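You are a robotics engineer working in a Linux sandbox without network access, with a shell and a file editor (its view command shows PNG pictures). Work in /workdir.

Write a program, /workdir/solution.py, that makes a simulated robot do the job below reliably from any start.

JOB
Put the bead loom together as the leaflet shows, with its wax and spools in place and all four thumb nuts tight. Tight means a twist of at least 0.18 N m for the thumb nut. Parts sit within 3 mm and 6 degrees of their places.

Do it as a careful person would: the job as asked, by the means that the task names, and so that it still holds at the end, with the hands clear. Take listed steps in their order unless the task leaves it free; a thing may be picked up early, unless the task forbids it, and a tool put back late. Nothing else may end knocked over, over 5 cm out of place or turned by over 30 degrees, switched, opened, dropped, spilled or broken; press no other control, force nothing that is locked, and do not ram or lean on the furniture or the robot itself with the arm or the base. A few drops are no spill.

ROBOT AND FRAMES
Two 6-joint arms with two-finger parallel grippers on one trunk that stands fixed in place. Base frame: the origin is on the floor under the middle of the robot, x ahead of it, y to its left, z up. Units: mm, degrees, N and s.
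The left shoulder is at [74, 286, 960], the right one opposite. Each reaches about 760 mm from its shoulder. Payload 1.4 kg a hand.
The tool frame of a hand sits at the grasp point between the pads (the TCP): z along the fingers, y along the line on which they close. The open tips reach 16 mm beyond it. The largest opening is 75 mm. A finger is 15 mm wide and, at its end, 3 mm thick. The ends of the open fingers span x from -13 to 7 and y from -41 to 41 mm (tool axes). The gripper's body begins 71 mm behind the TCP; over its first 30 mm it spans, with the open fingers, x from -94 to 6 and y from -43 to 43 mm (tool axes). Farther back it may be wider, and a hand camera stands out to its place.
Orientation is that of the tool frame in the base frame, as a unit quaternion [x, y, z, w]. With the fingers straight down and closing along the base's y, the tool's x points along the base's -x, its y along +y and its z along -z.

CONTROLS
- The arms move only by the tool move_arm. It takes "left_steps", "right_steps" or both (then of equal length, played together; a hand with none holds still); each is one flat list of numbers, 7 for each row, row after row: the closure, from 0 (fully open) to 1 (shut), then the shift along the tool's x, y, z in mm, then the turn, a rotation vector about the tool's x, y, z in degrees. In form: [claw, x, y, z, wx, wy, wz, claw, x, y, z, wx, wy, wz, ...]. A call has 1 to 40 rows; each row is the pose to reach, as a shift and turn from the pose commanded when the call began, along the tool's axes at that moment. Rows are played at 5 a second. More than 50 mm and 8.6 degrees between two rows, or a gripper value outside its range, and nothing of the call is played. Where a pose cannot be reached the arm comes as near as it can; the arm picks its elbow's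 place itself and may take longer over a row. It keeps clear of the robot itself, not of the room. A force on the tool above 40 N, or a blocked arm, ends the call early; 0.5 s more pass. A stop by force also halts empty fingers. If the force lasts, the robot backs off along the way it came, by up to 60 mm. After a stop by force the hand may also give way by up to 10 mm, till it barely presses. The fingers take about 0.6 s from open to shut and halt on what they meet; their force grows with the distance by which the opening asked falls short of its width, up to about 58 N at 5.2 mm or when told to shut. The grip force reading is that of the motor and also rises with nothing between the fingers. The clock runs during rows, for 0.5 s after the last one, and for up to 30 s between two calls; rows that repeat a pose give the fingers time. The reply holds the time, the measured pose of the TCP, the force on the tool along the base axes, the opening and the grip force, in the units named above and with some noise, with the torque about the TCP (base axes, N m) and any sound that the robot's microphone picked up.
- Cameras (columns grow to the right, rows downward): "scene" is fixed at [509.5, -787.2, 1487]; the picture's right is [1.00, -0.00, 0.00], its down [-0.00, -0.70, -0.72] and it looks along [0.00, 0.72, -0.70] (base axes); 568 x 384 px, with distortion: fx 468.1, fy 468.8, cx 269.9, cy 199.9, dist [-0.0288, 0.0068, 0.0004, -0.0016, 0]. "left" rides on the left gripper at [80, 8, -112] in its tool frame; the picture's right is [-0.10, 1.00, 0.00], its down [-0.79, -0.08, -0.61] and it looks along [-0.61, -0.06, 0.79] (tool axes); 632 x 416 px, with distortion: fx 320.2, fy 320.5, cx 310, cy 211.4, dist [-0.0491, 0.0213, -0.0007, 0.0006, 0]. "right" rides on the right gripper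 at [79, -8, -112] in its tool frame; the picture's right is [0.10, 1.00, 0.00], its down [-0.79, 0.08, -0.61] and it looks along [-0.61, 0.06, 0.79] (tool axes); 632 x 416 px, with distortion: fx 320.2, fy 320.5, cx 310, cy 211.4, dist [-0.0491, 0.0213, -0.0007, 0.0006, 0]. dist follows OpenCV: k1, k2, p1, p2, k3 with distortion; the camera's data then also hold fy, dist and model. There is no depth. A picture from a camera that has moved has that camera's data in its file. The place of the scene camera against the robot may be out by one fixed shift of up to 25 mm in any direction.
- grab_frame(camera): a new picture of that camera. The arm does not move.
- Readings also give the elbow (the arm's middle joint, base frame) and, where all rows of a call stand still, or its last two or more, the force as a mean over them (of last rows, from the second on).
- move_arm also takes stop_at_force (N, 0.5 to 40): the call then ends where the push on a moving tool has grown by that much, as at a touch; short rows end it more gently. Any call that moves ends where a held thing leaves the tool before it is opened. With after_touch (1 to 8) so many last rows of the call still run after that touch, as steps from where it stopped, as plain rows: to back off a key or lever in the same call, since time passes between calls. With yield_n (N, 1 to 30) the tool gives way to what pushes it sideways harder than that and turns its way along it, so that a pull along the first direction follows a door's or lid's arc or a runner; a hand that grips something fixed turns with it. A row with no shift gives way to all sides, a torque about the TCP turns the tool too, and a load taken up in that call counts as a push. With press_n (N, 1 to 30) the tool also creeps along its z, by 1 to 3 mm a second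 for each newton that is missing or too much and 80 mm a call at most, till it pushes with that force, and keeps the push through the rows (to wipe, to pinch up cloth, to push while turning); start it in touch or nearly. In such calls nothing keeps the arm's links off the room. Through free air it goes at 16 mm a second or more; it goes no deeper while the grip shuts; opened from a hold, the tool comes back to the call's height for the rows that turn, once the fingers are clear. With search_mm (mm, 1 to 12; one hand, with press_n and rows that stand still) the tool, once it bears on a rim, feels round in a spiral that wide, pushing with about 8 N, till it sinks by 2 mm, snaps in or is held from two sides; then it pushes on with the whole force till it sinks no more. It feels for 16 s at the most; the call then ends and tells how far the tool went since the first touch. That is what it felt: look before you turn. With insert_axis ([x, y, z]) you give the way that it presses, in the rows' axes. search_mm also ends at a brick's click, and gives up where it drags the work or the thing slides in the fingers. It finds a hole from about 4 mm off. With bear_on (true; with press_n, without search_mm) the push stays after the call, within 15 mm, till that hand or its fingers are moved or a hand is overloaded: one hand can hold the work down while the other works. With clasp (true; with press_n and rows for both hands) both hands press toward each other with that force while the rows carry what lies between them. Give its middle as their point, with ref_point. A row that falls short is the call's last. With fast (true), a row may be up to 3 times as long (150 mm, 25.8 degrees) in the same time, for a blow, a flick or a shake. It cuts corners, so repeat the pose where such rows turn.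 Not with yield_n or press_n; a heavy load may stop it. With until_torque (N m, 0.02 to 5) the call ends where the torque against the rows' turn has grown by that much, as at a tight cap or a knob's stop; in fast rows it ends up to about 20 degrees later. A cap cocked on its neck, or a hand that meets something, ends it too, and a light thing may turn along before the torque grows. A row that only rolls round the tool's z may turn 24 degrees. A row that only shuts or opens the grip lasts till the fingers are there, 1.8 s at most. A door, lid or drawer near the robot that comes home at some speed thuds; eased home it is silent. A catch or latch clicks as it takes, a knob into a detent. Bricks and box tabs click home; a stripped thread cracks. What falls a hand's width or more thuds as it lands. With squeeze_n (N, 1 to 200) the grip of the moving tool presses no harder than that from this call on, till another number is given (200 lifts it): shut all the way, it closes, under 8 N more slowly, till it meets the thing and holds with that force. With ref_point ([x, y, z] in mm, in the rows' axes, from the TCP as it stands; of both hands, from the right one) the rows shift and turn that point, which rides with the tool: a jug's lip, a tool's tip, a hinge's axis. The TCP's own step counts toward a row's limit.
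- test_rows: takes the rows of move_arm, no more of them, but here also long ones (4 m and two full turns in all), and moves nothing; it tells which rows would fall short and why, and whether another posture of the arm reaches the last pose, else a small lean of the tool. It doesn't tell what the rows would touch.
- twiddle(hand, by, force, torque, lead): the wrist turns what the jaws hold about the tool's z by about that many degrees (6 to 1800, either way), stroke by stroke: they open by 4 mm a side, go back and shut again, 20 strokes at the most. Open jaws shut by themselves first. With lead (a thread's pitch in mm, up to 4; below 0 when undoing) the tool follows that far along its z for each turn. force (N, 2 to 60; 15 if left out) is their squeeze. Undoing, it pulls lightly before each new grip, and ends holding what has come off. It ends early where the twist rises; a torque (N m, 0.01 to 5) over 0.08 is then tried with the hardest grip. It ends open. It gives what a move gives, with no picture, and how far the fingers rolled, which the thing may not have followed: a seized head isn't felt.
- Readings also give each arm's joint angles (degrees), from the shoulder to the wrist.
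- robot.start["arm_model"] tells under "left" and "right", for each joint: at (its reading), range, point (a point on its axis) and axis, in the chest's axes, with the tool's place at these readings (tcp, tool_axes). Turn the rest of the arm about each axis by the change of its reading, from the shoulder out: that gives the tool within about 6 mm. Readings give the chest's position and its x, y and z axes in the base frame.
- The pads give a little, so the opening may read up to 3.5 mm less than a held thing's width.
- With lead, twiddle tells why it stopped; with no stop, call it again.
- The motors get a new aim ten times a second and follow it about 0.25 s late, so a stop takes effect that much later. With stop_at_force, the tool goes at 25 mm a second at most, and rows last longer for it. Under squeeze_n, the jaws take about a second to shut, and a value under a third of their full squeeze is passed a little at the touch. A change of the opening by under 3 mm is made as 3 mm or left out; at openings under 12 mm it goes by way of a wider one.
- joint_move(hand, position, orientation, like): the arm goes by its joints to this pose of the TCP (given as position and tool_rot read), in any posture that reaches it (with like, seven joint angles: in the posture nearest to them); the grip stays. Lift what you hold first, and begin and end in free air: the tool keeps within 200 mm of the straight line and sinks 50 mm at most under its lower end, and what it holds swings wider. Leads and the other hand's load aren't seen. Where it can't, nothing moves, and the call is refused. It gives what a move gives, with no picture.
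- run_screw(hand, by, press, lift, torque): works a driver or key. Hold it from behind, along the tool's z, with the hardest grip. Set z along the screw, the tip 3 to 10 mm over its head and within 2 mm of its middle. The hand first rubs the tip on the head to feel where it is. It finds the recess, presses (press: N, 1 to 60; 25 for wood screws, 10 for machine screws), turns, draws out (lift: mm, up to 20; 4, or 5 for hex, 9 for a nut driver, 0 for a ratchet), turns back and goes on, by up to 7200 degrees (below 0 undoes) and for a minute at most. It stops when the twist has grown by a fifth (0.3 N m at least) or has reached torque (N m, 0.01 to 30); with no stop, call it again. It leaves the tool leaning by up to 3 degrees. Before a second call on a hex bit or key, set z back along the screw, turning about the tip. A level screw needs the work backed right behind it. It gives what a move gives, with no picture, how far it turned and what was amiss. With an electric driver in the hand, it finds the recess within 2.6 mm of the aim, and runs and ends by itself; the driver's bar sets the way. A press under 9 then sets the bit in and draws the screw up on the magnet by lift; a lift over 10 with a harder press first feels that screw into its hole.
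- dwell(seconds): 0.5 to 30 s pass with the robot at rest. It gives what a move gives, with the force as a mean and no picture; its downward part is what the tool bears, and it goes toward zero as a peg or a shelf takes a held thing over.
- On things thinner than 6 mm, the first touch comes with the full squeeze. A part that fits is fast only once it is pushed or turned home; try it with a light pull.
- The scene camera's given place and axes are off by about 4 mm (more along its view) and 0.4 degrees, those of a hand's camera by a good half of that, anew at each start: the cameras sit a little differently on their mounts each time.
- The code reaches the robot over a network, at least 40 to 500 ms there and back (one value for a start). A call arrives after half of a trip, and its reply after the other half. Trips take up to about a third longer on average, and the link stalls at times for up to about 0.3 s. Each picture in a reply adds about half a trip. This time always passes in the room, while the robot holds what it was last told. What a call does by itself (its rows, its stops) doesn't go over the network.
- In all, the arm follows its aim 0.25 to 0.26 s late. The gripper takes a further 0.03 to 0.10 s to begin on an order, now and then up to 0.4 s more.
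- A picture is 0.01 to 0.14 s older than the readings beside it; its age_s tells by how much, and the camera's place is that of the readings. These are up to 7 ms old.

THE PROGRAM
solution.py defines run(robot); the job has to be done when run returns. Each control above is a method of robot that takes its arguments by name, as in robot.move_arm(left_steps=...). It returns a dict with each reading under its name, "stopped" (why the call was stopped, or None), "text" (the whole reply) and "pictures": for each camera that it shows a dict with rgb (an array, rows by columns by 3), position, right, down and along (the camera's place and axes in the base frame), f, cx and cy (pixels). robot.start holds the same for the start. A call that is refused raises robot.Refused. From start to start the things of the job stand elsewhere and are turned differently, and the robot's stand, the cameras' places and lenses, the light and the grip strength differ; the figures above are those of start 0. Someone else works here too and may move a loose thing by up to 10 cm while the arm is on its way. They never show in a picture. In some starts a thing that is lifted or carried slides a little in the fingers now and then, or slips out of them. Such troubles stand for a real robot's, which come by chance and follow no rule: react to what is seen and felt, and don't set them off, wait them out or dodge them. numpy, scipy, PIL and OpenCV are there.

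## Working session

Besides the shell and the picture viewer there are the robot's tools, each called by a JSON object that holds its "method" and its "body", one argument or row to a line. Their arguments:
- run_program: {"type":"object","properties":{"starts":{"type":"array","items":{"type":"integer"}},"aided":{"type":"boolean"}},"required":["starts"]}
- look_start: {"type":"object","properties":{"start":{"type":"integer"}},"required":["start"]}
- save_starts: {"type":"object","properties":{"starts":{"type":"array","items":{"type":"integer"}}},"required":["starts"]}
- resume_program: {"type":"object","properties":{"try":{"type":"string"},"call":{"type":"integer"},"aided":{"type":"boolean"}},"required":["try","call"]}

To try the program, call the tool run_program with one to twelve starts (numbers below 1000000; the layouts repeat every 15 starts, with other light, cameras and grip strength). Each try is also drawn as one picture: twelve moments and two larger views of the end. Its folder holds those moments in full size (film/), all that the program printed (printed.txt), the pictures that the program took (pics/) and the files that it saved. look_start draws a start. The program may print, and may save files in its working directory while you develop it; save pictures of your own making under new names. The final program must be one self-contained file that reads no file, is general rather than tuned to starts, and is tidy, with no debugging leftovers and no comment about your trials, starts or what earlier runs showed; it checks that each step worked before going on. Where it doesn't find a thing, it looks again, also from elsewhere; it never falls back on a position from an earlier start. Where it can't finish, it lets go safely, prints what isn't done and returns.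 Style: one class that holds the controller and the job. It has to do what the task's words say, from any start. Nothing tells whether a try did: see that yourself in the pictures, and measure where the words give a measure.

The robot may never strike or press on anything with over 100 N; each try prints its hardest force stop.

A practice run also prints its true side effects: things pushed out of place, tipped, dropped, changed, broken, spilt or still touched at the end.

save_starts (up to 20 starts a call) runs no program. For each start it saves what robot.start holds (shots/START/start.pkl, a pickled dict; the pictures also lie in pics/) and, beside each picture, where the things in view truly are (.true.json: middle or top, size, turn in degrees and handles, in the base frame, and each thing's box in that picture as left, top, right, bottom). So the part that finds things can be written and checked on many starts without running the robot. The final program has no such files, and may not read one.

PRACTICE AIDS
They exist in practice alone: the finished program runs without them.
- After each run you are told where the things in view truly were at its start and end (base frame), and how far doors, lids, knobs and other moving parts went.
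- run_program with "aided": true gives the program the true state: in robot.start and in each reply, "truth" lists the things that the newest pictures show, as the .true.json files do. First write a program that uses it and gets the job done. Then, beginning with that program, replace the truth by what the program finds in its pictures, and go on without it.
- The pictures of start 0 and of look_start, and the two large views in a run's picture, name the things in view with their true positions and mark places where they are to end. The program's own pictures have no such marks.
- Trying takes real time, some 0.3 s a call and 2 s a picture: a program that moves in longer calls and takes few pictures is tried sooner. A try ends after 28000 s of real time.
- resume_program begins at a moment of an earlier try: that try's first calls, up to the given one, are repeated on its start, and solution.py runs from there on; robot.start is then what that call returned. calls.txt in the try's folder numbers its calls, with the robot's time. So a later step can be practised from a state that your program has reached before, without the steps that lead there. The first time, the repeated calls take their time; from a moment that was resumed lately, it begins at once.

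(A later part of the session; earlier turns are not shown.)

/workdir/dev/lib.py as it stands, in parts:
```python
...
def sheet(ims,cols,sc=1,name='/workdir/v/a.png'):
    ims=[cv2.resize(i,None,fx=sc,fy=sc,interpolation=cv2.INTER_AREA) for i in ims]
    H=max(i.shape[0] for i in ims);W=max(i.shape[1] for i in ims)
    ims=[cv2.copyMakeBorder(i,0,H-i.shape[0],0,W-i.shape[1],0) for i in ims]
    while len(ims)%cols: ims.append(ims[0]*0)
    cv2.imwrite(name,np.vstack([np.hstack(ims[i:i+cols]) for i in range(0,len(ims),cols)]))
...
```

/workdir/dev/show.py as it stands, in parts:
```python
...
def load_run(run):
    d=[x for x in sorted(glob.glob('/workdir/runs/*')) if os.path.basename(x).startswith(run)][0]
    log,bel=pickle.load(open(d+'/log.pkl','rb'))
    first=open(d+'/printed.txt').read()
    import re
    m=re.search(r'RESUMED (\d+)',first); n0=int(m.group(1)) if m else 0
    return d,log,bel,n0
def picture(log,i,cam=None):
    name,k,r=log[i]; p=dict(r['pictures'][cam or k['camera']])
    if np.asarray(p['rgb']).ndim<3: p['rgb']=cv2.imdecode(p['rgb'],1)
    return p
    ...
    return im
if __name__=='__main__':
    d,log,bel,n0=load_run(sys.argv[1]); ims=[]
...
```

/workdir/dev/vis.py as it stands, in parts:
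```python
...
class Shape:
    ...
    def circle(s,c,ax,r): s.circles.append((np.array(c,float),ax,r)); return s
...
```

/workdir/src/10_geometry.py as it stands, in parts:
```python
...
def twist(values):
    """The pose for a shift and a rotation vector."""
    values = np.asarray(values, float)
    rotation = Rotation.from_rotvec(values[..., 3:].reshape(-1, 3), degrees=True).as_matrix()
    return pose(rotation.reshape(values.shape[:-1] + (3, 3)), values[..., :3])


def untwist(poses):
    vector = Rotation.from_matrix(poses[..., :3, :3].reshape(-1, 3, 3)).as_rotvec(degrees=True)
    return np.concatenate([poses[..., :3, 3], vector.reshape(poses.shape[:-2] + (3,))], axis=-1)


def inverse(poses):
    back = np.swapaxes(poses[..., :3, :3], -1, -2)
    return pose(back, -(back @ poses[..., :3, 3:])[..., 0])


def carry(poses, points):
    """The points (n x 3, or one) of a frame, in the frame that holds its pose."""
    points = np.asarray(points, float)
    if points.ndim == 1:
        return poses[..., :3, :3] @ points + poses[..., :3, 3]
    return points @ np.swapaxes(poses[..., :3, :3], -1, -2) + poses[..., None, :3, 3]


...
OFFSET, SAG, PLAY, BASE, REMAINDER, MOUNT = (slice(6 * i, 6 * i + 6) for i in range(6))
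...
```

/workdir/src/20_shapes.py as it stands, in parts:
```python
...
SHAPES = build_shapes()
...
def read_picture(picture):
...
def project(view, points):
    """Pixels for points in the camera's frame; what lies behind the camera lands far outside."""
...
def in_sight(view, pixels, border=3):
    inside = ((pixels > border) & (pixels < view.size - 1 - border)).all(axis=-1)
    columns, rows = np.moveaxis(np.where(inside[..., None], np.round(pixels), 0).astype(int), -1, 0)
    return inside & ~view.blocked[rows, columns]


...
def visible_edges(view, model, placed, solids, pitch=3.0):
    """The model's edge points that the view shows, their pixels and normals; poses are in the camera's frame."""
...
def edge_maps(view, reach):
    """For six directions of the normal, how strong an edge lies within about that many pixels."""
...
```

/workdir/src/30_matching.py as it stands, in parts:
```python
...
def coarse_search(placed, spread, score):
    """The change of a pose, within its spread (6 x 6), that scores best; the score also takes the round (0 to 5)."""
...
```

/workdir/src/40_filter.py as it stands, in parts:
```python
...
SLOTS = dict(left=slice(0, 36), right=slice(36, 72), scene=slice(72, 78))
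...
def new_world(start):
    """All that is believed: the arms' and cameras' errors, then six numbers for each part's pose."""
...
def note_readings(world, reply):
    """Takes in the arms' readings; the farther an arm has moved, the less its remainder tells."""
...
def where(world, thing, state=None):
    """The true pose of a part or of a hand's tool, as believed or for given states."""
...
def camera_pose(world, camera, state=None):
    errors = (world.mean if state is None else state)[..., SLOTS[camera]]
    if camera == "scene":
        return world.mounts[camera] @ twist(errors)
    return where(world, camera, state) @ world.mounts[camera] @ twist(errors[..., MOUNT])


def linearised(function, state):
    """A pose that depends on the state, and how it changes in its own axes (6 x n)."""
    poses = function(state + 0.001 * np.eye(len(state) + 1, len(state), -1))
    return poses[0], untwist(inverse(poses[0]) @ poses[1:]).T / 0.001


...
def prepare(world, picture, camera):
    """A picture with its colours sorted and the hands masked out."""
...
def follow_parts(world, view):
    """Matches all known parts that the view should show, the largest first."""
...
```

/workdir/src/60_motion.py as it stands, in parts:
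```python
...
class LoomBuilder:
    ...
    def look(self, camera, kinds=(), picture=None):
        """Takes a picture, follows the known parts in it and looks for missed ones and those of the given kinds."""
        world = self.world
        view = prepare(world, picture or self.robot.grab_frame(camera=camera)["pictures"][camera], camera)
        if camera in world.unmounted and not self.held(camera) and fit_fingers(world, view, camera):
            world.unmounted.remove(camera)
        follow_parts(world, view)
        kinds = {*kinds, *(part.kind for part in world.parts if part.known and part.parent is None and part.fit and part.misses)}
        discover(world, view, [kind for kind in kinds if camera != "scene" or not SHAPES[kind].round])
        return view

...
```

{"method": "run_program", "body": {
  "starts": [5],
  "aided": true
}}

```text
start 5: the program ran to its end; ended at 857 s after 493 calls; force stops 0; side effects: none; picture: runs/013_start5/film.png
truly, at the start (base frame, mm): loom bed middle [470.0, -133.0, 784.0], turned -102.0 degrees; thread wax middle [609.0, -461.0, 750.0], turned -80.0 degrees; warp spool middle [348.0, -485.0, 760.0], turned 162.0 degrees; loom side middle [617.0, -28.0, 763.0], turned -87.0 degrees; warp roller middle [469.0, 175.0, 763.0], turned -87.0 degrees; comb bar middle [401.0, -360.0, 749.0], turned 109.0 degrees; warp spool middle [534.0, -549.0, 760.0], turned 95.0 degrees; loom side middle [655.0, -377.0, 763.0], turned 16.0 degrees; warp roller middle [472.0, 115.0, 763.0], turned -87.0 degrees; comb bar middle [425.0, -574.0, 749.0], turned -85.0 degrees; thumb nut middle [299.0, -40.0, 748.0], turned 18.0 degrees; thumb nut middle [308.0, -311.0, 748.0], turned -92.0 degrees; thumb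 nut middle [328.0, -423.0, 748.0], turned 82.0 degrees; thumb nut middle [316.0, -134.0, 748.0], turned 73.0 degrees; roller rest middle [470.0, 146.0, 753.0], turned -87.0 degrees
truly, at the end (base frame, mm): loom bed middle [470.0, -133.0, 784.0], turned -102.0 degrees; thread wax middle [470.0, -134.0, 768.0], turned -51.0 degrees; warp spool middle [459.0, -182.0, 778.0], turned -145.0 degrees; loom side middle [617.0, -28.0, 763.0], turned -87.0 degrees; warp roller middle [469.0, 175.0, 763.0], turned -87.0 degrees; comb bar middle [401.0, -360.0, 749.0], turned 109.0 degrees; warp spool middle [481.0, -86.0, 778.0], turned 149.0 degrees; loom side middle [519.0, -145.0, 781.0], turned 78.0 degrees; warp roller middle [472.0, 115.0, 763.0], turned -87.0 degrees; comb bar middle [425.0, -574.0, 749.0], turned -85.0 degrees; thumb nut middle [299.0, -40.0, 748.0], turned 18.0 degrees; thumb nut middle [308.0, -311.0, 748.0], turned -92.0 degrees; thumb nut middle [328.0, -423.0, 748.0], turned 82.0 degrees; thumb nut middle [316.0, -134.0, 748.0], turned 73.0 degrees
.7 -0.6  1.  -0.8  0.1 -0.1] rel [ 1.2  0.6 77.8] a0.7 bed 0.73 ([518.0, -146.0, 859.0], 78.0, 1)
[122 201s]       down shake 0.0 [ 1.  -0.1 74.5] a0.6 F [4.7, 0.0, 2.2] ([518.0, -145.0, 857.0], 78.0, 1)
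[123 202s]       down shake 0.0 [-0.3  1.5 66.8] a0.6 F [6.2, 0.9, 0.1] ([520.0, -145.0, 849.0], 78.0, 0)
[124 205s]       down shake 0.7 [ 0.6  1.1 62.7] a0.3 F [-1.6, -0.7, -2.6] ([519.0, -145.0, 844.0], 78.0, 1)
[125 205s]     load 0.74/311* 0.74/310 0.74/310  in hand [-1.8 -0.6  0.9 -0.8  0.1 -0.1] rel [-0.2  0.8 62.9] a0.3 bed 0.72 ([519.0, -145.0, 844.0], 78.0, 1)
[126 208s]       down shake 0.0 [-0.3  1.1 39.4] a0.3 F [0.9, 0.3, -0.3] ([519.0, -145.0, 822.0], 78.0, 1)
[127 208s]     load 0.77/312* 0.77/312 0.77/312  in hand [-1.9 -0.7  1.  -0.9  0.2 -0.1] rel [-0.3  0.9 40. ] a0.4 bed 0.73 ([519.0, -145.0, 822.0], 78.0, 1)
[128 212s]       down shake 0.0 [0.6 0.9 2.1] a0.4 F [0.1, 0.1, -1.6] ([519.0, -145.0, 783.0], 78.0, 1)
[129 215s]       down shake 0.7 [-0.   0.7 -0.1] a0.0 F [-1.3, 0.0, -1.2] ([519.0, -145.0, 782.0], 78.0, 1)
[130 215s]     load 0.73/291* 0.75/285 0.75/286  in hand [-1.9 -0.7  1.  -0.9  0.1 -0.1] rel [-0.4  0.7 -0.1] a0.2 bed 0.70 ([519.0, -145.0, 782.0], 78.0, 1)
[133 219s]   released bed68 res80 sid75 sid71 rol57 rol58 spo79 spo73 wax61 nut69 nut68 ([519.0, -145.0, 781.0], 78.0, 0) bed [([470.0, -133.0, 784.0], -102.0, 0)]
[133 219s] CHECKPOINT side
[133 219s] TAKE side right cost 4.3 lean 10 grip [20.  0. 39.] askew [ 0. 16.] at [620. -20. 740.] -> seat [  0. -50.] true ([617.0, -28.0, 763.0], -87.0, 0)
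Setback: the side isn't where it was.
[137 231s]       settled in 2 F [-14.2, -4.2, -0.6]
[137 231s] CHECKPOINT side
Setback: a side can't be found.
[190 323s] CHECKPOINT side
Setback: a side can't be found.
[244 417s] CHECKPOINT side
[276 483s] TAKE side right cost 4.1 lean 26 grip [-28.   0.  39.] askew [ -0. -16.] at [621. -45. 740.] -> seat [  0. -50.] true ([617.0, -28.0, 763.0], -87.0, 0)
Setback: the side isn't where it was.
Setback: the hand bears on something.
[285 506s]       settled in 3 F [-5.1, -2.3, -1.5]
[285 506s] CHECKPOINT side
Setback: a side can't be found.
[336 591s] CHECKPOINT side
Setback: a side can't be found.
[388 680s] CHECKPOINT side
Setback: a side can't be found.
[440 768s] CHECKPOINT side
Setback: a side can't be found.
Giving up: a side can't be found.
Not done: 1 x side not in place; 2 x roller not in place; 2 x comb not in place; 4 x nut not in place; 4 x nut not tight.
real time 709 cpu 141
```

```bash
cd /workdir && head -c 9000 runs/013_start5/printed.txt | cut -c1-230; cd dev; python3 show.py 013 133,135,143,278 1.4
```

```text
[16 27s] SURVEY [('bed', 473, -128), ('leaflet', 711, -86), ('rest', 472, 153), ('side', 659, -372), ('side', 620, -21), ('comb', 429, -571), ('comb', 404, -356), ('roller', 470, 183), ('roller', 473, 123), ('spool', 352, -482), (
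[16 27s] CHECKPOINT wax
[16 27s] TAKE wax right cost 1.8 lean 26 grip [-7.  0. 26.] askew  at [ 614. -457.  740.] -> seat [0. 0.] true ([609.0, -461.0, 750.0], -80.0, 0)
[23 38s]   reached sid73 spo73 wax70 err [ 0.7 -0.5 -0.1]
[26 42s]     load 0.23/116 0.72/111* 0.74/112  in hand [ 1.3  0.1  4.3  0.1 -1.2  0. ] rel [292.6 204.8  21.5] a0.7 bed None ([606.0, -461.0, 788.0], -80.0, 1)
[26 42s]   taken, width 31.2 ([606.0, -461.0, 788.0], -80.0, 1)
[28 47s]     load 0.74/111* 0.74/112 0.76/111  in hand [ 1.   0.1  4.4  0.1 -0.7  0. ] rel [ 2.3 -0.1 30.5] a1.0 bed 0.63 ([469.0, -136.0, 798.0], -50.0, 2)
[30 50s]     load 0.75/112* 0.75/111 0.74/112  in hand [ 0.8  0.   4.4 -0.  -0.4  0. ] rel [ 1.5  0.2 10.3] a0.3 bed 0.66 ([469.0, -135.0, 778.0], -51.0, 1)
[32 55s]       settled in 2 F [-0.7, -0.1, -0.6]
[33 55s]     load 0.76/112* 0.75/111 0.75/112  in hand [ 0.7  0.   4.4 -0.1 -0.2  0. ] rel [-1.  -2.6 11.9] a0.7 bed 0.65 ([467.0, -132.0, 780.0], -50.0, 1)
[35 58s]     load 0.76/112* 0.76/111 0.75/111  in hand [ 0.6  0.   4.5 -0.1 -0.2  0. ] rel [ 1.  -1.5 11.2] a0.3 bed 0.66 ([468.0, -134.0, 779.0], -50.0, 0)
[36 60s]       down shake 0.0 [-0.8 -0.  11.2] a0.2 F [0.0, -0.4, 0.8] ([470.0, -133.0, 780.0], -50.0, 0)
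[37 62s]       down shake 0.0 [-0.7 -0.2  2.1] a0.3 F [-0.2, -0.6, 1.6] ([470.0, -133.0, 771.0], -50.0, 0)
[38 64s]       down shake 0.7 [-1.3  0.4  1.8] a0.5 F [-0.6, 0.0, 2.1] ([470.0, -133.0, 770.0], -50.0, 0)
[39 66s]       down shake 1.2 [-1.3  0.6  1.5] a0.4 F [-0.9, -1.8, 3.5] ([470.0, -133.0, 770.0], -50.0, 0)
[40 66s]     load 0.69/112* 0.70/112 0.71/112  in hand [ 0.7  0.   4.2 -0.1  0.5  0. ] rel [-0.9  1.2  1.8] a0.2 bed 0.66 ([470.0, -133.0, 770.0], -50.0, 0)
[43 70s]   released bed62 res80 sid68 sid72 rol63 rol70 wax68 ([470.0, -134.0, 768.0], -51.0, 0) bed [([470.0, -133.0, 784.0], -102.0, 0)]
[43 70s] CHECKPOINT spool
[43 70s] TAKE spool right cost 1.0 lean 0 grip [-3.  0. 35.] askew  at [ 352. -482.  740.] -> seat [49.  0.] true ([534.0, -549.0, 760.0], 95.0, 0)
[50 82s]   reached com68 com77 spo68 spo73 nut67 nut68 nut74 nut75 err [-0.9  0.9 -2.5]
[53 86s]     load 0.73/123* 0.74/123 0.74/123  in hand [ 0.6 -0.1  1.7 -0.2 -0.4  0. ] rel [321.6 -42.6  46.5] a0.9 bed None ([346.0, -483.0, 827.0], 161.0, 0)
[53 86s]   taken, width 26.2 ([346.0, -483.0, 827.0], 161.0, 0)
[55 90s]     load 0.74/123* 0.75/122 0.74/122  in hand [ 0.8 -0.1  1.6 -0.1 -0.5  0. ] rel [-1.6 -1.4 52.8] a0.1 bed 0.71 ([458.0, -180.0, 831.0], -145.0, 1)
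[57 96s]       settled in 2 F [1.2, 0.2, -0.7]
[58 96s]     load 0.75/124* 0.75/121 0.75/121  in hand [ 0.8 -0.   1.5 -0.  -0.5  0. ] rel [-0.6 -0.5 29.6] a0.4 bed 0.73 ([459.0, -181.0, 808.0], -145.0, 1)
[59 98s]       down shake 0.0 [-0.8 -1.6 25.8] a0.2 F [3.8, 0.8, -1.0] ([458.0, -182.0, 804.0], -145.0, 1)
[60 99s]       down shake 0.0 [-0.5 -0.3 16.5] a0.1 F [-0.4, 0.2, 0.5] ([460.0, -181.0, 796.0], -145.0, 1)
[61 99s]     load 0.74/124* 0.75/121 0.75/121  in hand [ 0.8 -0.   1.4 -0.  -0.5  0. ] rel [-0.8 -0.1 16.9] a0.2 bed 0.74 ([460.0, -181.0, 796.0], -145.0, 1)
[62 101s]       down shake 0.0 [-0.4  0.3 13.3] a0.2 F [1.6, 0.5, 0.3] ([460.0, -181.0, 792.0], -145.0, 1)
[63 101s]     load 0.74/124* 0.75/122 0.75/121  in hand [ 0.7 -0.   1.4 -0.  -0.4  0. ] rel [-0.9 -0.1 13.5] a0.3 bed 0.74 ([460.0, -181.0, 792.0], -145.0, 1)
[64 103s]       down shake 0.0 [-0.  -0.5  0. ] a0.4 F [-8.5, -2.3, 2.1] ([459.0, -181.0, 779.0], -145.0, 1)
[65 103s]     load 0.71/124 0.75/122* 0.75/124  in hand [ 2.5  0.1  0.7  0.1 -2.   0. ] rel [-1.7 -1.5 -1. ] a1.4 bed 0.73 ([459.0, -182.0, 778.0], -145.0, 1)
[68 107s]   released bed73 sid74 spo70 wax65 nut75 nut59 ([459.0, -182.0, 778.0], -145.0, 0) bed [([470.0, -133.0, 784.0], -102.0, 0)]
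[68 107s] CHECKPOINT spool
[68 107s] TAKE spool right cost 1.6 lean 20 grip [-6.  0. 36.] askew  at [ 538. -546.  740.] -> seat [-49.   0.] true ([534.0, -549.0, 760.0], 95.0, 0)
Setback: the hand bears on something.
[74 124s]       settled in 2 F [-2.7, 1.2, -0.2]
[74 124s] CHECKPOINT spool
[74 124s] TAKE spool right cost 1.6 lean 20 grip [-6.  0. 36.] askew  at [ 538. -545.  740.] -> seat [-49.   0.] true ([534.0, -549.0, 760.0], 95.0, 0)
[79 133s]       settled in 3 F [3.1, -1.7, -0.9]
[83 138s]   reached sid66 com76 spo73 err [ 0.9 -1.   0.8]
[86 142s]     load 0.69/132* 0.69/130 0.69/130  in hand [-0.6 -0.  -0.4 -0.  -0.4 -0. ] rel [441.1 150.5  43.9] a0.3 bed None ([532.0, -547.0, 822.0], 95.0, 1)
[86 142s]   taken, width 26.2 ([532.0, -547.0, 822.0], 95.0, 1)
[88 147s]     load 0.67/131* 0.67/130 0.68/130  in hand [-0.6 -0.  -0.3 -0.  -0.5 -0. ] rel [ 1.7  0.9 50.3] a0.6 bed 0.68 ([480.0, -88.0, 828.0], 149.0, 0)
[90 152s]       settled in 2 F [0.5, 0.0, -0.6]
[91 152s]     load 0.65/131* 0.59/131 0.60/130  in hand [-0.6 -0.  -0.3 -0.  -0.6 -0. ] rel [ 1.5 -0.9 28. ] a0.2 bed 0.64 ([479.0, -87.0, 806.0], 149.0, 1)
[93 155s]     load 0.65/132* 0.66/131 0.62/130  in hand [-0.6 -0.  -0.3 -0.  -0.6 -0. ] rel [ 0.3 -1.2 29.2] a0.2 bed 0.64 ([478.0, -86.0, 808.0], 149.0, 1)
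[94 157s]       down shake 0.0 [-1.2  1.2 29.4] a0.6 F [0.7, 0.1, 1.0] ([481.0, -85.0, 808.0], 149.0, 0)
[95 159s]       down shake 0.0 [-1.   1.2 19.4] a0.6 F [-1.4, 0.5, 1.7] ([481.0, -85.0, 798.0], 149.0, 0)
[96 161s]       down shake 0.7 [-0.1  0.3 15.4] a0.4 F [0.9, 0.6, 0.7] ([480.0, -86.0, 794.0], 149.0, 1)
[97 161s]     load 0.66/130* 0.64/131 0.66/131  in hand [-0.7 -0.  -0.3 -0.  -0.5 -0. ] rel [-0.2  0.6 15.3] a0.4 bed 0.64 ([480.0, -86.0, 794.0], 149.0, 1)
[98 163s]       down shake 0.0 [-0.   0.6 14.3] a0.5 F [2.2, 0.7, 0.3] ([480.0, -86.0, 793.0], 149.0, 1)
[99 163s]     load 0.67/133* 0.67/131 0.67/132  in hand [-0.7  0.  -0.3 -0.  -0.5 -0. ] rel [-0.2  0.6 14.2] a0.5 bed 0.64 ([480.0, -86.0, 793.0], 149.0, 1)
[100 165s]       down shake 0.0 [-0.5  0.3  2.3] a0.4 F [-0.3, 0.5, 0.3] ([480.0, -86.0, 781.0], 149.0, 1)
[101 168s]       down shake 0.7 [-0.5  1.  -0.7] a0.4 F [1.1, 0.3, 1.0] ([481.0, -86.0, 778.0], 149.0, 0)
[102 168s]     load 0.66/133* 0.65/131 0.66/131  in hand [-0.7 -0.  -0.2 -0.  -0.5 -0. ] rel [-0.4  1.  -0.4] a0.4 bed 0.64 ([481.0, -86.0, 778.0], 149.0, 0)
[105 171s]   released bed68 res79 sid72 rol66 rol64 spo69 wax65 ([481.0, -86.0, 778.0], 149.0, 0) bed [([470.0, -133.0, 784.0], -102.0, 0)]
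[105 171s] CHECKPOINT side
[105 171s] TAKE side right cost 2.0 lean 26 grip [-28.   0.  39.] askew [-0.  0.] at [ 659. -371.  740.] -> seat [ 0. 50.] true ([655.0, -377.0, 763.0], 16.0, 0)
[109 181s]       settled in 2 F [2.8, -1.0, -0.7]
[113 185s]   reached sid80 sid62 err [-0.2 -0.  -1.5]
[116 189s]     load 0.73/254* 0.72/255 0.74/308  in hand [-0.1 -0.2  2.5  0.3 -1.2 -0.4] rel [199.4 180.5  49.9] a61.5 bed None ([649.0, -376.0, 829.0], 16.0, 2)
[116 189s]   taken, width 17.5 ([649.0, -376.0, 829.0], 16.0, 2)
[118 193s]     load 0.66/253 0.72/256* 0.73/312  in hand [-1.7 -0.2  0.9 -0.2  0.1 -0.1] rel [ 6.6 -5.8 85.9] a2.6 bed 0.73 ([512.0, -149.0, 867.0], 77.0, 3)
[120 199s]       settled in 2 F [8.2, 1.0, -1.9]
[121 199s]     load 0.73/311* 0.74/310 0.74/310  in hand [-1.7 -0.6  1.  -0.8  0.1 -0.1] rel [ 1.2  0.6 77.8] a0.7 bed 0.73 ([518.0, -146.0, 859.0], 78.0, 1)
[122 201s]       down shake 0.0 [ 1.  -0.1 74.5] a0.6 F [4.7, 0.0, 2.2] ([518.0, -145.0, 857.0], 78.0, 1)
[123 202s]       down shake 0.0 [-0.3  1.5 66.8] a0.6 F [6.2, 0.9, 0.1] ([520.0, -145.0, 849.0], 78.0, 0)
[124 205s]       down shake 0.7 [ 0.6  1.1 62.7] a0.3 F [-1.6, -0.7, -2.6] ([519.0, -145.0, 844.0], 78.0, 1)
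[125 205s]     load 0.74/311* 0.74/310 0.74/310  in hand [-1.8 -0.6  0.9 -0.8  0.1 -0.1] rel [-0.2  0.8 62.9] a0.3 bed 0.72 ([519.0, -145.0, 844.0], 78.0, 1)
[126 208s]       down shake 0.0 [-0.3  1.1 39.4] a0.3 F [0.9, 0.3, -0.3] ([519.0, -145.0, 822.0], 78.0, 1)
[127 208s]     load 0.77/312* 0.77/312 0.77/312  in hand [-1.9 -0.7  1.  -0.9  0.2 -0.1] rel [-0.3  0.9 40. ] a0.4 bed 0.73 ([519.0, -145.0, 822.0], 78.0, 1)
[128 212s]       down shake 0.0 [0.6 0.9 2.1] a0.4 F [0.1, 0.1, -1.6] ([519.0, -145.0, 783.0], 78.0, 1)
[129 215s]       down shake 0.7 [-0.   0.7 -0.1] a0.0 F [-1.3, 0.0, -1.2] ([519.0, -145.0, 782.0], 78.0, 1)
[130 215s]     load 0.73/291* 0.75/285 0.75/286  in hand [-1.9 -0.7  1.  -0.9  0.1 -0.1] rel [-0.4  0.7 -0.1] a0.2 bed 0.70 ([519.0, -145.0, 782.0], 78.0, 1)
[133 219s]   released bed68 res80 sid75 sid71 rol57 rol58 spo79 spo73 wax61 nut69 nut68 ([519.0, -145.0, 781.0], 78.0, 0) bed [([470.0, -133.0, 784.0], -102.0, 0)]
[133 219s] CHECKPOINT side
[133 219s] TAKE side right cost 4.3 lean 10 grip [20.  0. 39.] askew [ 0. 16.] at [620. -20. 740.] -> seat [  0. -50.] true ([617.0, -28.0, 763.0], -87.0, 0)
Setback:
```

View /workdir/v/a.png

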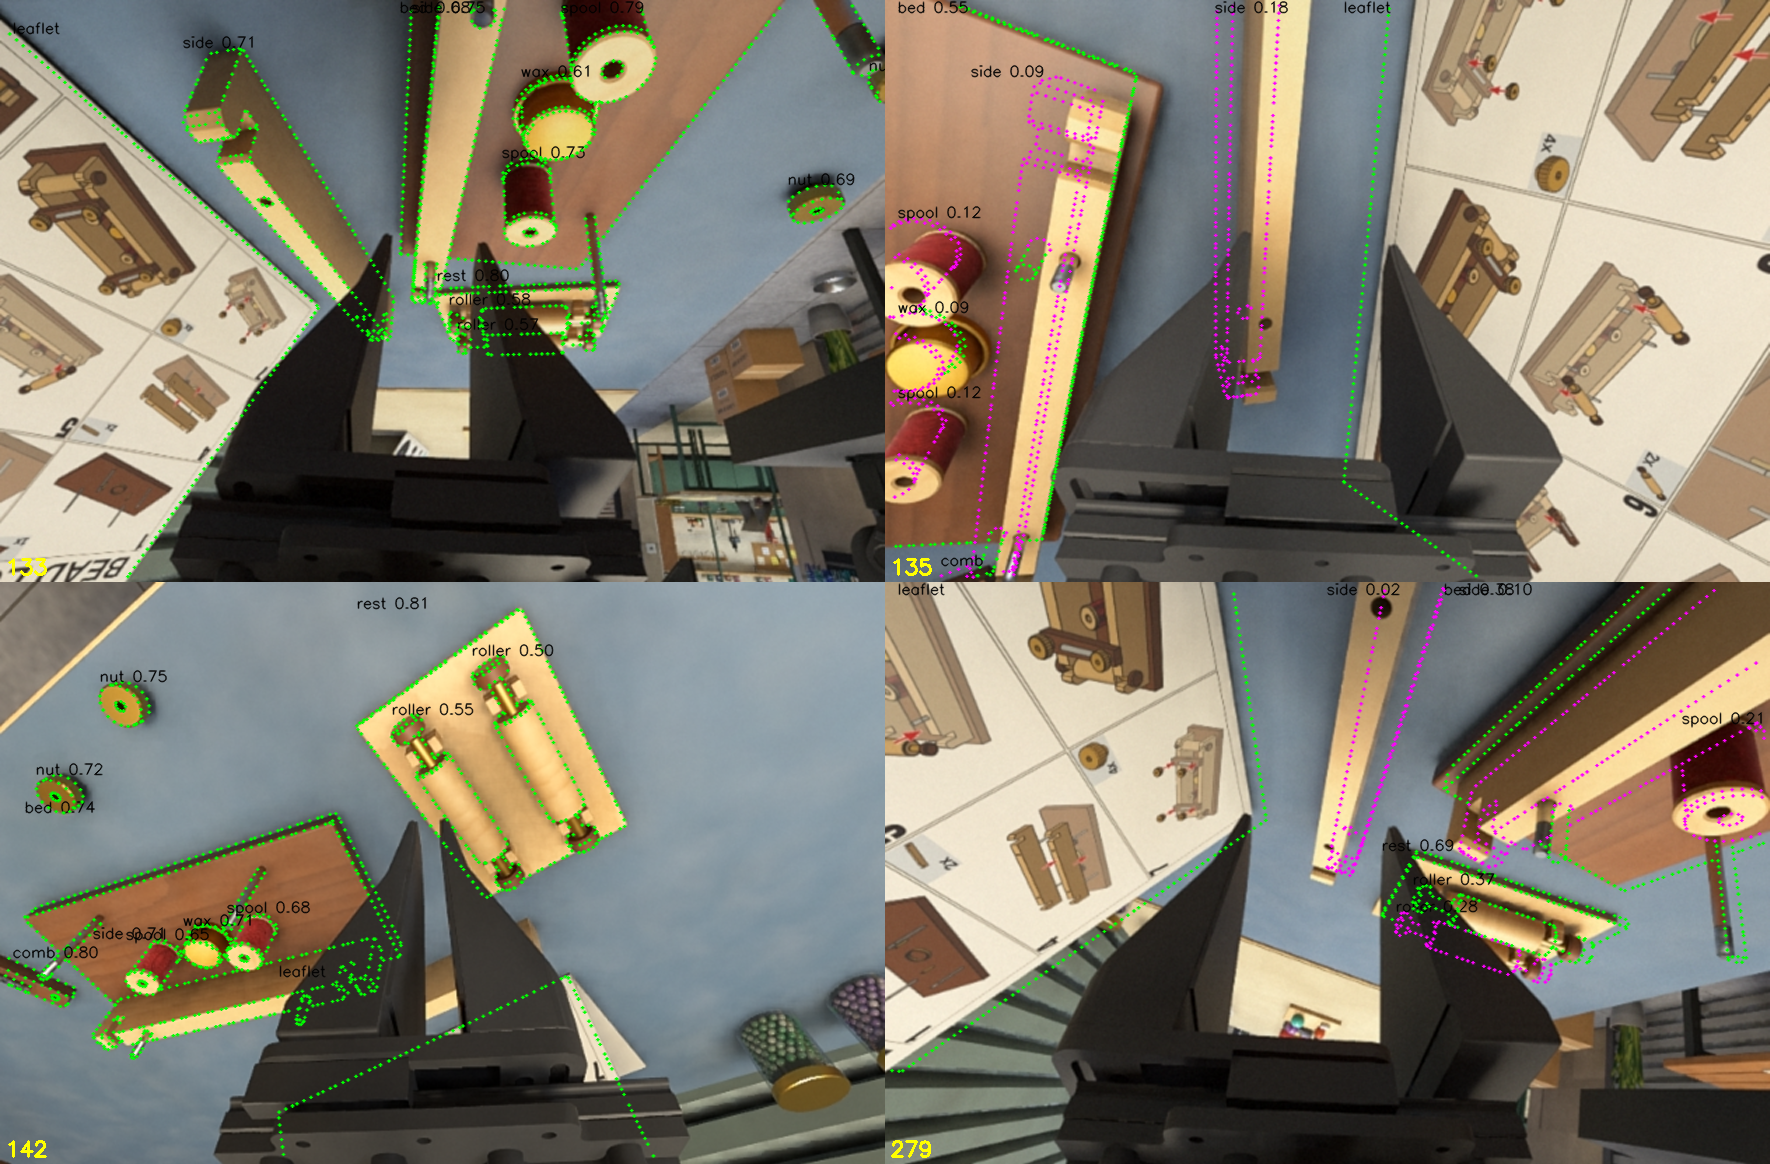

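```bash
cd /workdir/dev && cat > k1.py <<'E'
"""replay from a checkpoint: readings up to a call, then the picture"""
from show import *
def replay(run,ck,call):
    d,log,bel,n0=load_run(run); b=pickle.load(open(f'{d}/ck_{ck}.pkl','rb')); w=b['world']
    for p in w.parts: p.model=SHAPES[p.kind]
    for i in range(ck+1,call+1):
        n,k,r=log[i-n0]
        if n!='grab_frame': note_readings(w,r)
        else:
            v=prepare(w,picture(log,i-n0),k['camera'])
            if i<call: follow_parts(w,v)
    return w,v,log
if __name__=='__main__':
    w,v,log=replay('013',133,135)
    print('joints 132',log[132][2]['right_joint angles'],'134',log[134][2]['right_joint angles'])
    for n,s in zip('OFFSET SAG PLAY BASE REM MOUNT'.split(),(OFFSET,SAG,PLAY,BASE,REMAINDER,MOUNT)): print(n,w.mean[SLOTS['right']][s],np.sqrt(np.diag(w.cov))[SLOTS['right']][s])
    rel=lambda s: inverse(where(w,w.bed,s))@camera_pose(w,'right',s)
    C,r=linearised(rel,w.mean); print('cam sd',np.sqrt(np.diag(r@w.cov@r.T)))
    sp=np.array([6,6,6,2,2,2.]); parts=[p for p in w.parts if p.known]; L=[(p.model,inverse(where(w,w.bed))@where(w,p)) for p in parts]
    S=[(m,inverse(C)@at) for m,at in L]; P=[];N=[]
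    for m,at in S:
        a,_,b=visible_edges(v,m,at,S,6.0); P.append(carry(at,a)); N.append(b)
    P=np.vstack(P);N=np.vstack(N); lay=np.round(np.arctan2(N[:,1],N[:,0])*6/np.pi).astype(int)%6
    def score(poses,number):
        px=project(v,carry(poses,P)); seen=in_sight(v,px,1); c,r=np.moveaxis(np.where(seen[...,None],np.round(px),0).astype(int),-1,0)
        return np.where(seen,edge_maps(v,(20,12,8,5,2,2)[number])[lay,r,c],.3).mean(-1)
    t=time.time(); off=coarse_search(np.eye(4),np.diag(sp**2),score); print(len(P),off,score(twist(np.array([off,off*0])),5),time.time()-t)
    C2=C@inverse(twist(off)); print('in tool axes',untwist(w.mounts['right']@inverse(C)@C2@inverse(w.mounts['right'])))
    im=cv2.resize(v.rgb[:,:,::-1],None,fx=2,fy=2)
    for u in project(v,carry(twist(off),P)): cv2.circle(im,tuple(np.round(u*2).astype(int)),1,(0,255,0),-1)
    sheet([im],1)
E
python3 k1.py
```

```text
joints 132 [12.4, 39.8, 0.0, 75.3, 50.6, 65.9, -60.2] 134 [18.8, 68.8, 0.0, 26.2, 62.6, 84.1, 107.4]
OFFSET [ 0.08  0.97  0.05  1.72 -0.32 -2.85] [0.78 0.31 0.27 0.15 0.08 0.17]
SAG [0.   0.02 0.01 0.17 0.12 0.1 ] [0.   0.01 0.04 0.13 0.15 0.15]
PLAY [0.   0.21 0.2  0.26 0.26 0.1 ] [0.   0.15 0.15 0.08 0.11 0.15]
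BASE [12.87  5.85  0.16  0.   -1.38 -0.02] [6.2  6.19 0.84 0.05 0.1  0.79]
REM [ 0.02 -0.   -0.    0.   -0.    0.  ] [0.5  0.5  0.5  0.15 0.15 0.15]
MOUNT [-0.1  -0.97  2.08 -0.01  0.22  0.02] [0.39 0.21 0.27 0.08 0.13 0.12]
cam sd [0.79 0.85 0.71 0.21 0.2  0.19]
694 [10.18  4.68  1.44 -0.42  0.03  0.75] [0.66 0.2 ] 0.6432380676269531
in tool axes [  4.3  -10.85   2.2    0.52   0.37  -0.57]
```

View /workdir/v/a.png

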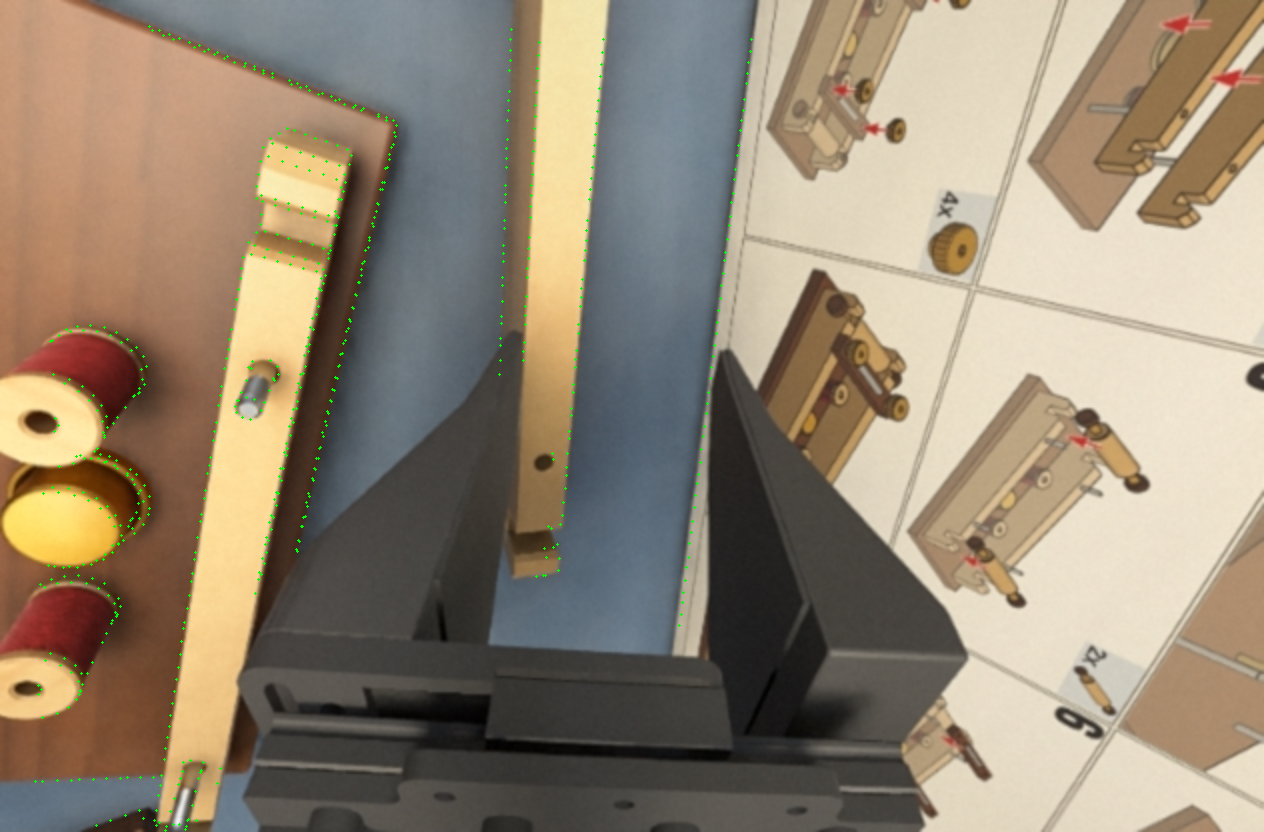

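```bash
cd /workdir/dev && python3 - <<'E'
from show import *
d,log,bel,n0=load_run('013'); w=new_world(log[0][2])
for i,(n,k,r) in enumerate(log[1:290],1):
    if n=='grab_frame':
        c=k['camera']
        if c=='scene': continue
        p=r['pictures'][c]; v=read_picture(picture(log,i)); e=untwist(inverse(w.read[c])@v.given@inverse(w.mounts[c]))
        if np.abs(e).max()>.4: print(i,c,e,p.get('age_s'),'rows',len(log[i-1][1].get(c+'_steps',[]))//7)
    else: note_readings(w,r)
print(log[135][2].keys(),log[135][2]['pictures']['right'].keys()); print(log[134][2]['text']); print(log[135][2]['text'])
E
```

```text
5 left [-0.48 -1.33  0.47 -0.04 -0.05  0.16] 0.025 rows 4
7 left [-0.47 -0.34 -0.29 -0.1  -0.17  0.03] 0.019 rows 5
10 right [-0.22 -0.54 -0.16 -0.04 -0.04 -0.05] 0.05 rows 11
12 right [-0.5   0.26  0.03 -0.02 -0.02 -0.09] 0.046 rows 5
18 right [ 0.07 -0.1  -0.54 -0.06  0.02 -0.06] 0.042 rows 11
20 right [-0.06 -0.44 -0.45  0.03  0.04 -0.04] 0.045 rows 11
28 right [-0.52 -0.35 -0.17 -0.02 -0.03 -0.03] 0.024 rows 16
30 right [-0.03 -0.7  -0.39 -0.03  0.06 -0.08] 0.041 rows 9
33 right [-0.07  0.05 -0.42 -0.05  0.02 -0.1 ] 0.036 rows 8
43 right [ 0.05 -0.83 -0.18 -0.02  0.02  0.02] 0.025 rows 5
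47 right [-0.17 -0.45 -0.31 -0.03  0.01 -0.12] 0.045 rows 11
53 right [-0.38 -0.5  -0.08  0.05 -0.05 -0.11] 0.04 rows 7
61 right [-0.13 -0.39 -0.41  0.04 -0.04 -0.09] 0.045 rows 4
63 right [-0.36 -0.   -0.52 -0.04 -0.04 -0.14] 0.018 rows 1
65 right [-0.03  0.21  0.44  0.04 -0.03 -0.07] 0.03 rows 5
68 right [-0.43 -0.62  0.37  0.09  0.   -0.07] 0.025 rows 6
70 right [ 0.1  -0.39 -0.48 -0.03  0.06 -0.12] 0.027 rows 19
76 right [ 0.54 -0.52  0.8  -0.11  0.08  0.03] 0.047 rows 1
80 right [-0.07 -1.42 -0.39 -0.01  0.07  0.04] 0.023 rows 8
86 right [ 0.11 -0.02 -0.49 -0.11 -0.02 -0.03] 0.021 rows 8
88 right [-0.11 -0.48 -0.42 -0.06 -0.01 -0.03] 0.038 rows 16
91 right [ 0.12 -0.29 -0.44 -0.03 -0.08 -0.11] 0.049 rows 8
93 right [ 0.13 -0.33 -0.69 -0.09  0.03 -0.11] 0.026 rows 8
97 right [-0.19 -0.04 -0.47 -0.01 -0.02 -0.13] 0.02 rows 8
102 right [-0.09 -0.34 -0.47 -0.06  0.01 -0.09] 0.029 rows 8
105 right [ 0.18 -2.3  -0.39 -0.02  0.02  0.1 ] 0.038 rows 6
107 right [ 0.03 -1.75 -0.91  0.01 -0.02  0.15] 0.037 rows 9
116 right [ 0.48 -0.31  0.06 -0.04 -0.07 -0.11] 0.021 rows 8
118 right [ 0.33 -0.67 -0.54  0.07 -0.12  0.04] 0.031 rows 15
127 right [-0.35 -0.18 -0.65  0.02 -0.03 -0.06] 0.043 rows 9
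130 right [-0.47 -0.15 -0.44  0.   -0.08 -0.16] 0.029 rows 8
133 right [ 0.35 -0.35 -0.46  0.08 -0.11 -0.02] 0.026 rows 7
135 right [ 0.83 -0.53 -0.28 -0.01  0.07 -0.17] 0.049 rows 24
142 left [-0.47 -0.27 -0.17  0.02 -0.13  0.05] 0.021 rows 12
144 left [-0.6  -0.14 -0.43 -0.11 -0.18  0.09] 0.049 rows 5
147 right [-0.73 -0.95 -0.26  0.12 -0.16  0.02] 0.041 rows 17
149 right [ 0.43 -0.07 -0.11  0.01  0.11 -0.04] 0.035 rows 7
154 left [ 0.7   0.04 -0.69 -0.02  0.05  0.06] 0.036 rows 9
159 right [ 0.17 -0.5  -0.48 -0.07  0.01 -0.07] 0.017 rows 13
162 left [ 0.49 -0.01 -0.31 -0.04  0.13  0.2 ] 0.045 rows 13
168 left [ 0.31 -0.3  -0.46  0.05  0.01  0.01] 0.037 rows 6
171 right [ 0.12 -0.49  0.21 -0.    0.16 -0.04] 0.021 rows 2
173 right [-0.09  0.13 -0.48  0.01 -0.03 -0.19] 0.039 rows 5
176 left [ 0.02 -0.89 -0.43 -0.03 -0.1   0.15] 0.036 rows 2
178 left [-0.33  0.97 -0.5  -0.03 -0.2  -0.1 ] 0.037 rows 5
181 right [ 0.39  0.09 -0.52  0.03 -0.03 -0.21] 0.046 rows 3
184 left [ 0.65 -0.03  0.88  0.01  0.04  0.06] 0.029 rows 3
187 right [ 0.24 -0.1  -0.61 -0.01  0.01 -0.11] 0.03 rows 5
193 right [ 0.46  0.11  0.06 -0.01  0.06 -0.12] 0.019 rows 12
198 left [ 0.46  0.    0.06 -0.04  0.2   0.04] 0.029 rows 5
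201 right [ 0.5  -1.54  0.14  0.09  0.12  0.08] 0.048 rows 17
203 right [ 0.68 -0.17  0.17 -0.01  0.11 -0.1 ] 0.038 rows 7
205 right [ 0.01 -0.64 -0.1  -0.1   0.08  0.01] 0.021 rows 7
208 left [-0.08 -0.46 -0.14  0.02 -0.1  -0.  ] 0.039 rows 9
210 left [-0.2  -0.48 -0.1   0.09 -0.05  0.06] 0.026 rows 6
213 right [ 0.15 -0.33 -0.49 -0.    0.07 -0.  ] 0.024 rows 13
225 right [-0.14 -0.53  0.04  0.12  0.    0.02] 0.031 rows 2
227 right [ 0.26 -0.51 -0.3  -0.15  0.03 -0.03] 0.019 rows 5
232 left [-0.15 -0.02 -0.42  0.03 -0.15  0.04] 0.05 rows 5
235 right [ 0.17  0.45 -0.2  -0.07  0.03 -0.16] 0.042 rows 3
238 left [ 0.42 -0.15 -0.42 -0.1   0.02  0.01] 0.035 rows 3
241 right [-1.29 -0.13 -0.75 -0.   -0.07 -0.03] 0.029 rows 5
244 left [ 0.15 -0.76 -0.15  0.1  -0.06  0.06] 0.027 rows 5
247 right [-0.14 -0.24 -0.5  -0.04 -0.04 -0.01] 0.038 rows 12
250 left [-0.19 -0.77 -0.35  0.08 -0.08  0.13] 0.033 rows 12
255 right [-0.45 -0.1  -0.39 -0.02 -0.21 -0.1 ] 0.031 rows 17
257 right [ 1.15 -0.52  0.63 -0.08  0.09 -0.02] 0.041 rows 7
262 left [-0.1   0.4  -0.41 -0.03 -0.02 -0.06] 0.048 rows 9
264 left [ 1.12  0.26  0.55 -0.08  0.2  -0.02] 0.042 rows 6
267 right [-0.62 -0.78 -0.34  0.02 -0.04 -0.05] 0.043 rows 13
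273 right [ 0.4  -0.36  0.29  0.07  0.1  -0.17] 0.023 rows 6
279 right [-0.61 -0.47 -0.48 -0.04 -0.1  -0.16] 0.036 rows 19
287 right [ 0.82  0.06 -0.26 -0.09  0.01 -0.09] 0.037 rows 11
dict_keys(['stopped', 'text', 'taken', 'truth', 'pictures']) dict_keys(['position', 'right', 'down', 'along', 'f', 'cx', 'cy', 'fy', 'dist', 'model', 'age_s', 'rgb'])
clock: 225.5
left_position: [236.0, 472.0, 997.2]
left_tool_rot: [-0.38, 0.925, -0.001, 0.007]
left_contact_force: [1.3, 1.2, 1.2]
left_wrist_torque: [0.05, -0.02, -0.01]
left_grip_width: 7.0
left_grasp_force: 0.1
left_joint angles: [-44.6, 3.3, 0.0, 97.1, 78.9, 89.6, 0.1]
left_elbow: [85.0, 325.0, 1223.9]
right_position: [624.8, -45.0, 880.9]
right_tool_rot: [0.677, 0.709, 0.195, 0.042]
right_contact_force: [-6.1, -1.7, 0.9]
right_wrist_torque: [-0.04, 0.06, 0.03]
right_grip_width: 44.5
right_grasp_force: 0.2
right_joint angles: [18.8, 68.8, 0.0, 26.2, 62.6, 84.1, 107.4]
right_elbow: [312.1, -213.9, 1055.0]
right joints allow a turn about the tool's z of: [10.0, 0.0]
chest position: [-0.0, 0.0, 960.0]
chest axes: [[1.0, 0.0, 0.0], [0.0, 1.0, 0.0], [0.0, 0.0, 1.0]]
taken
```

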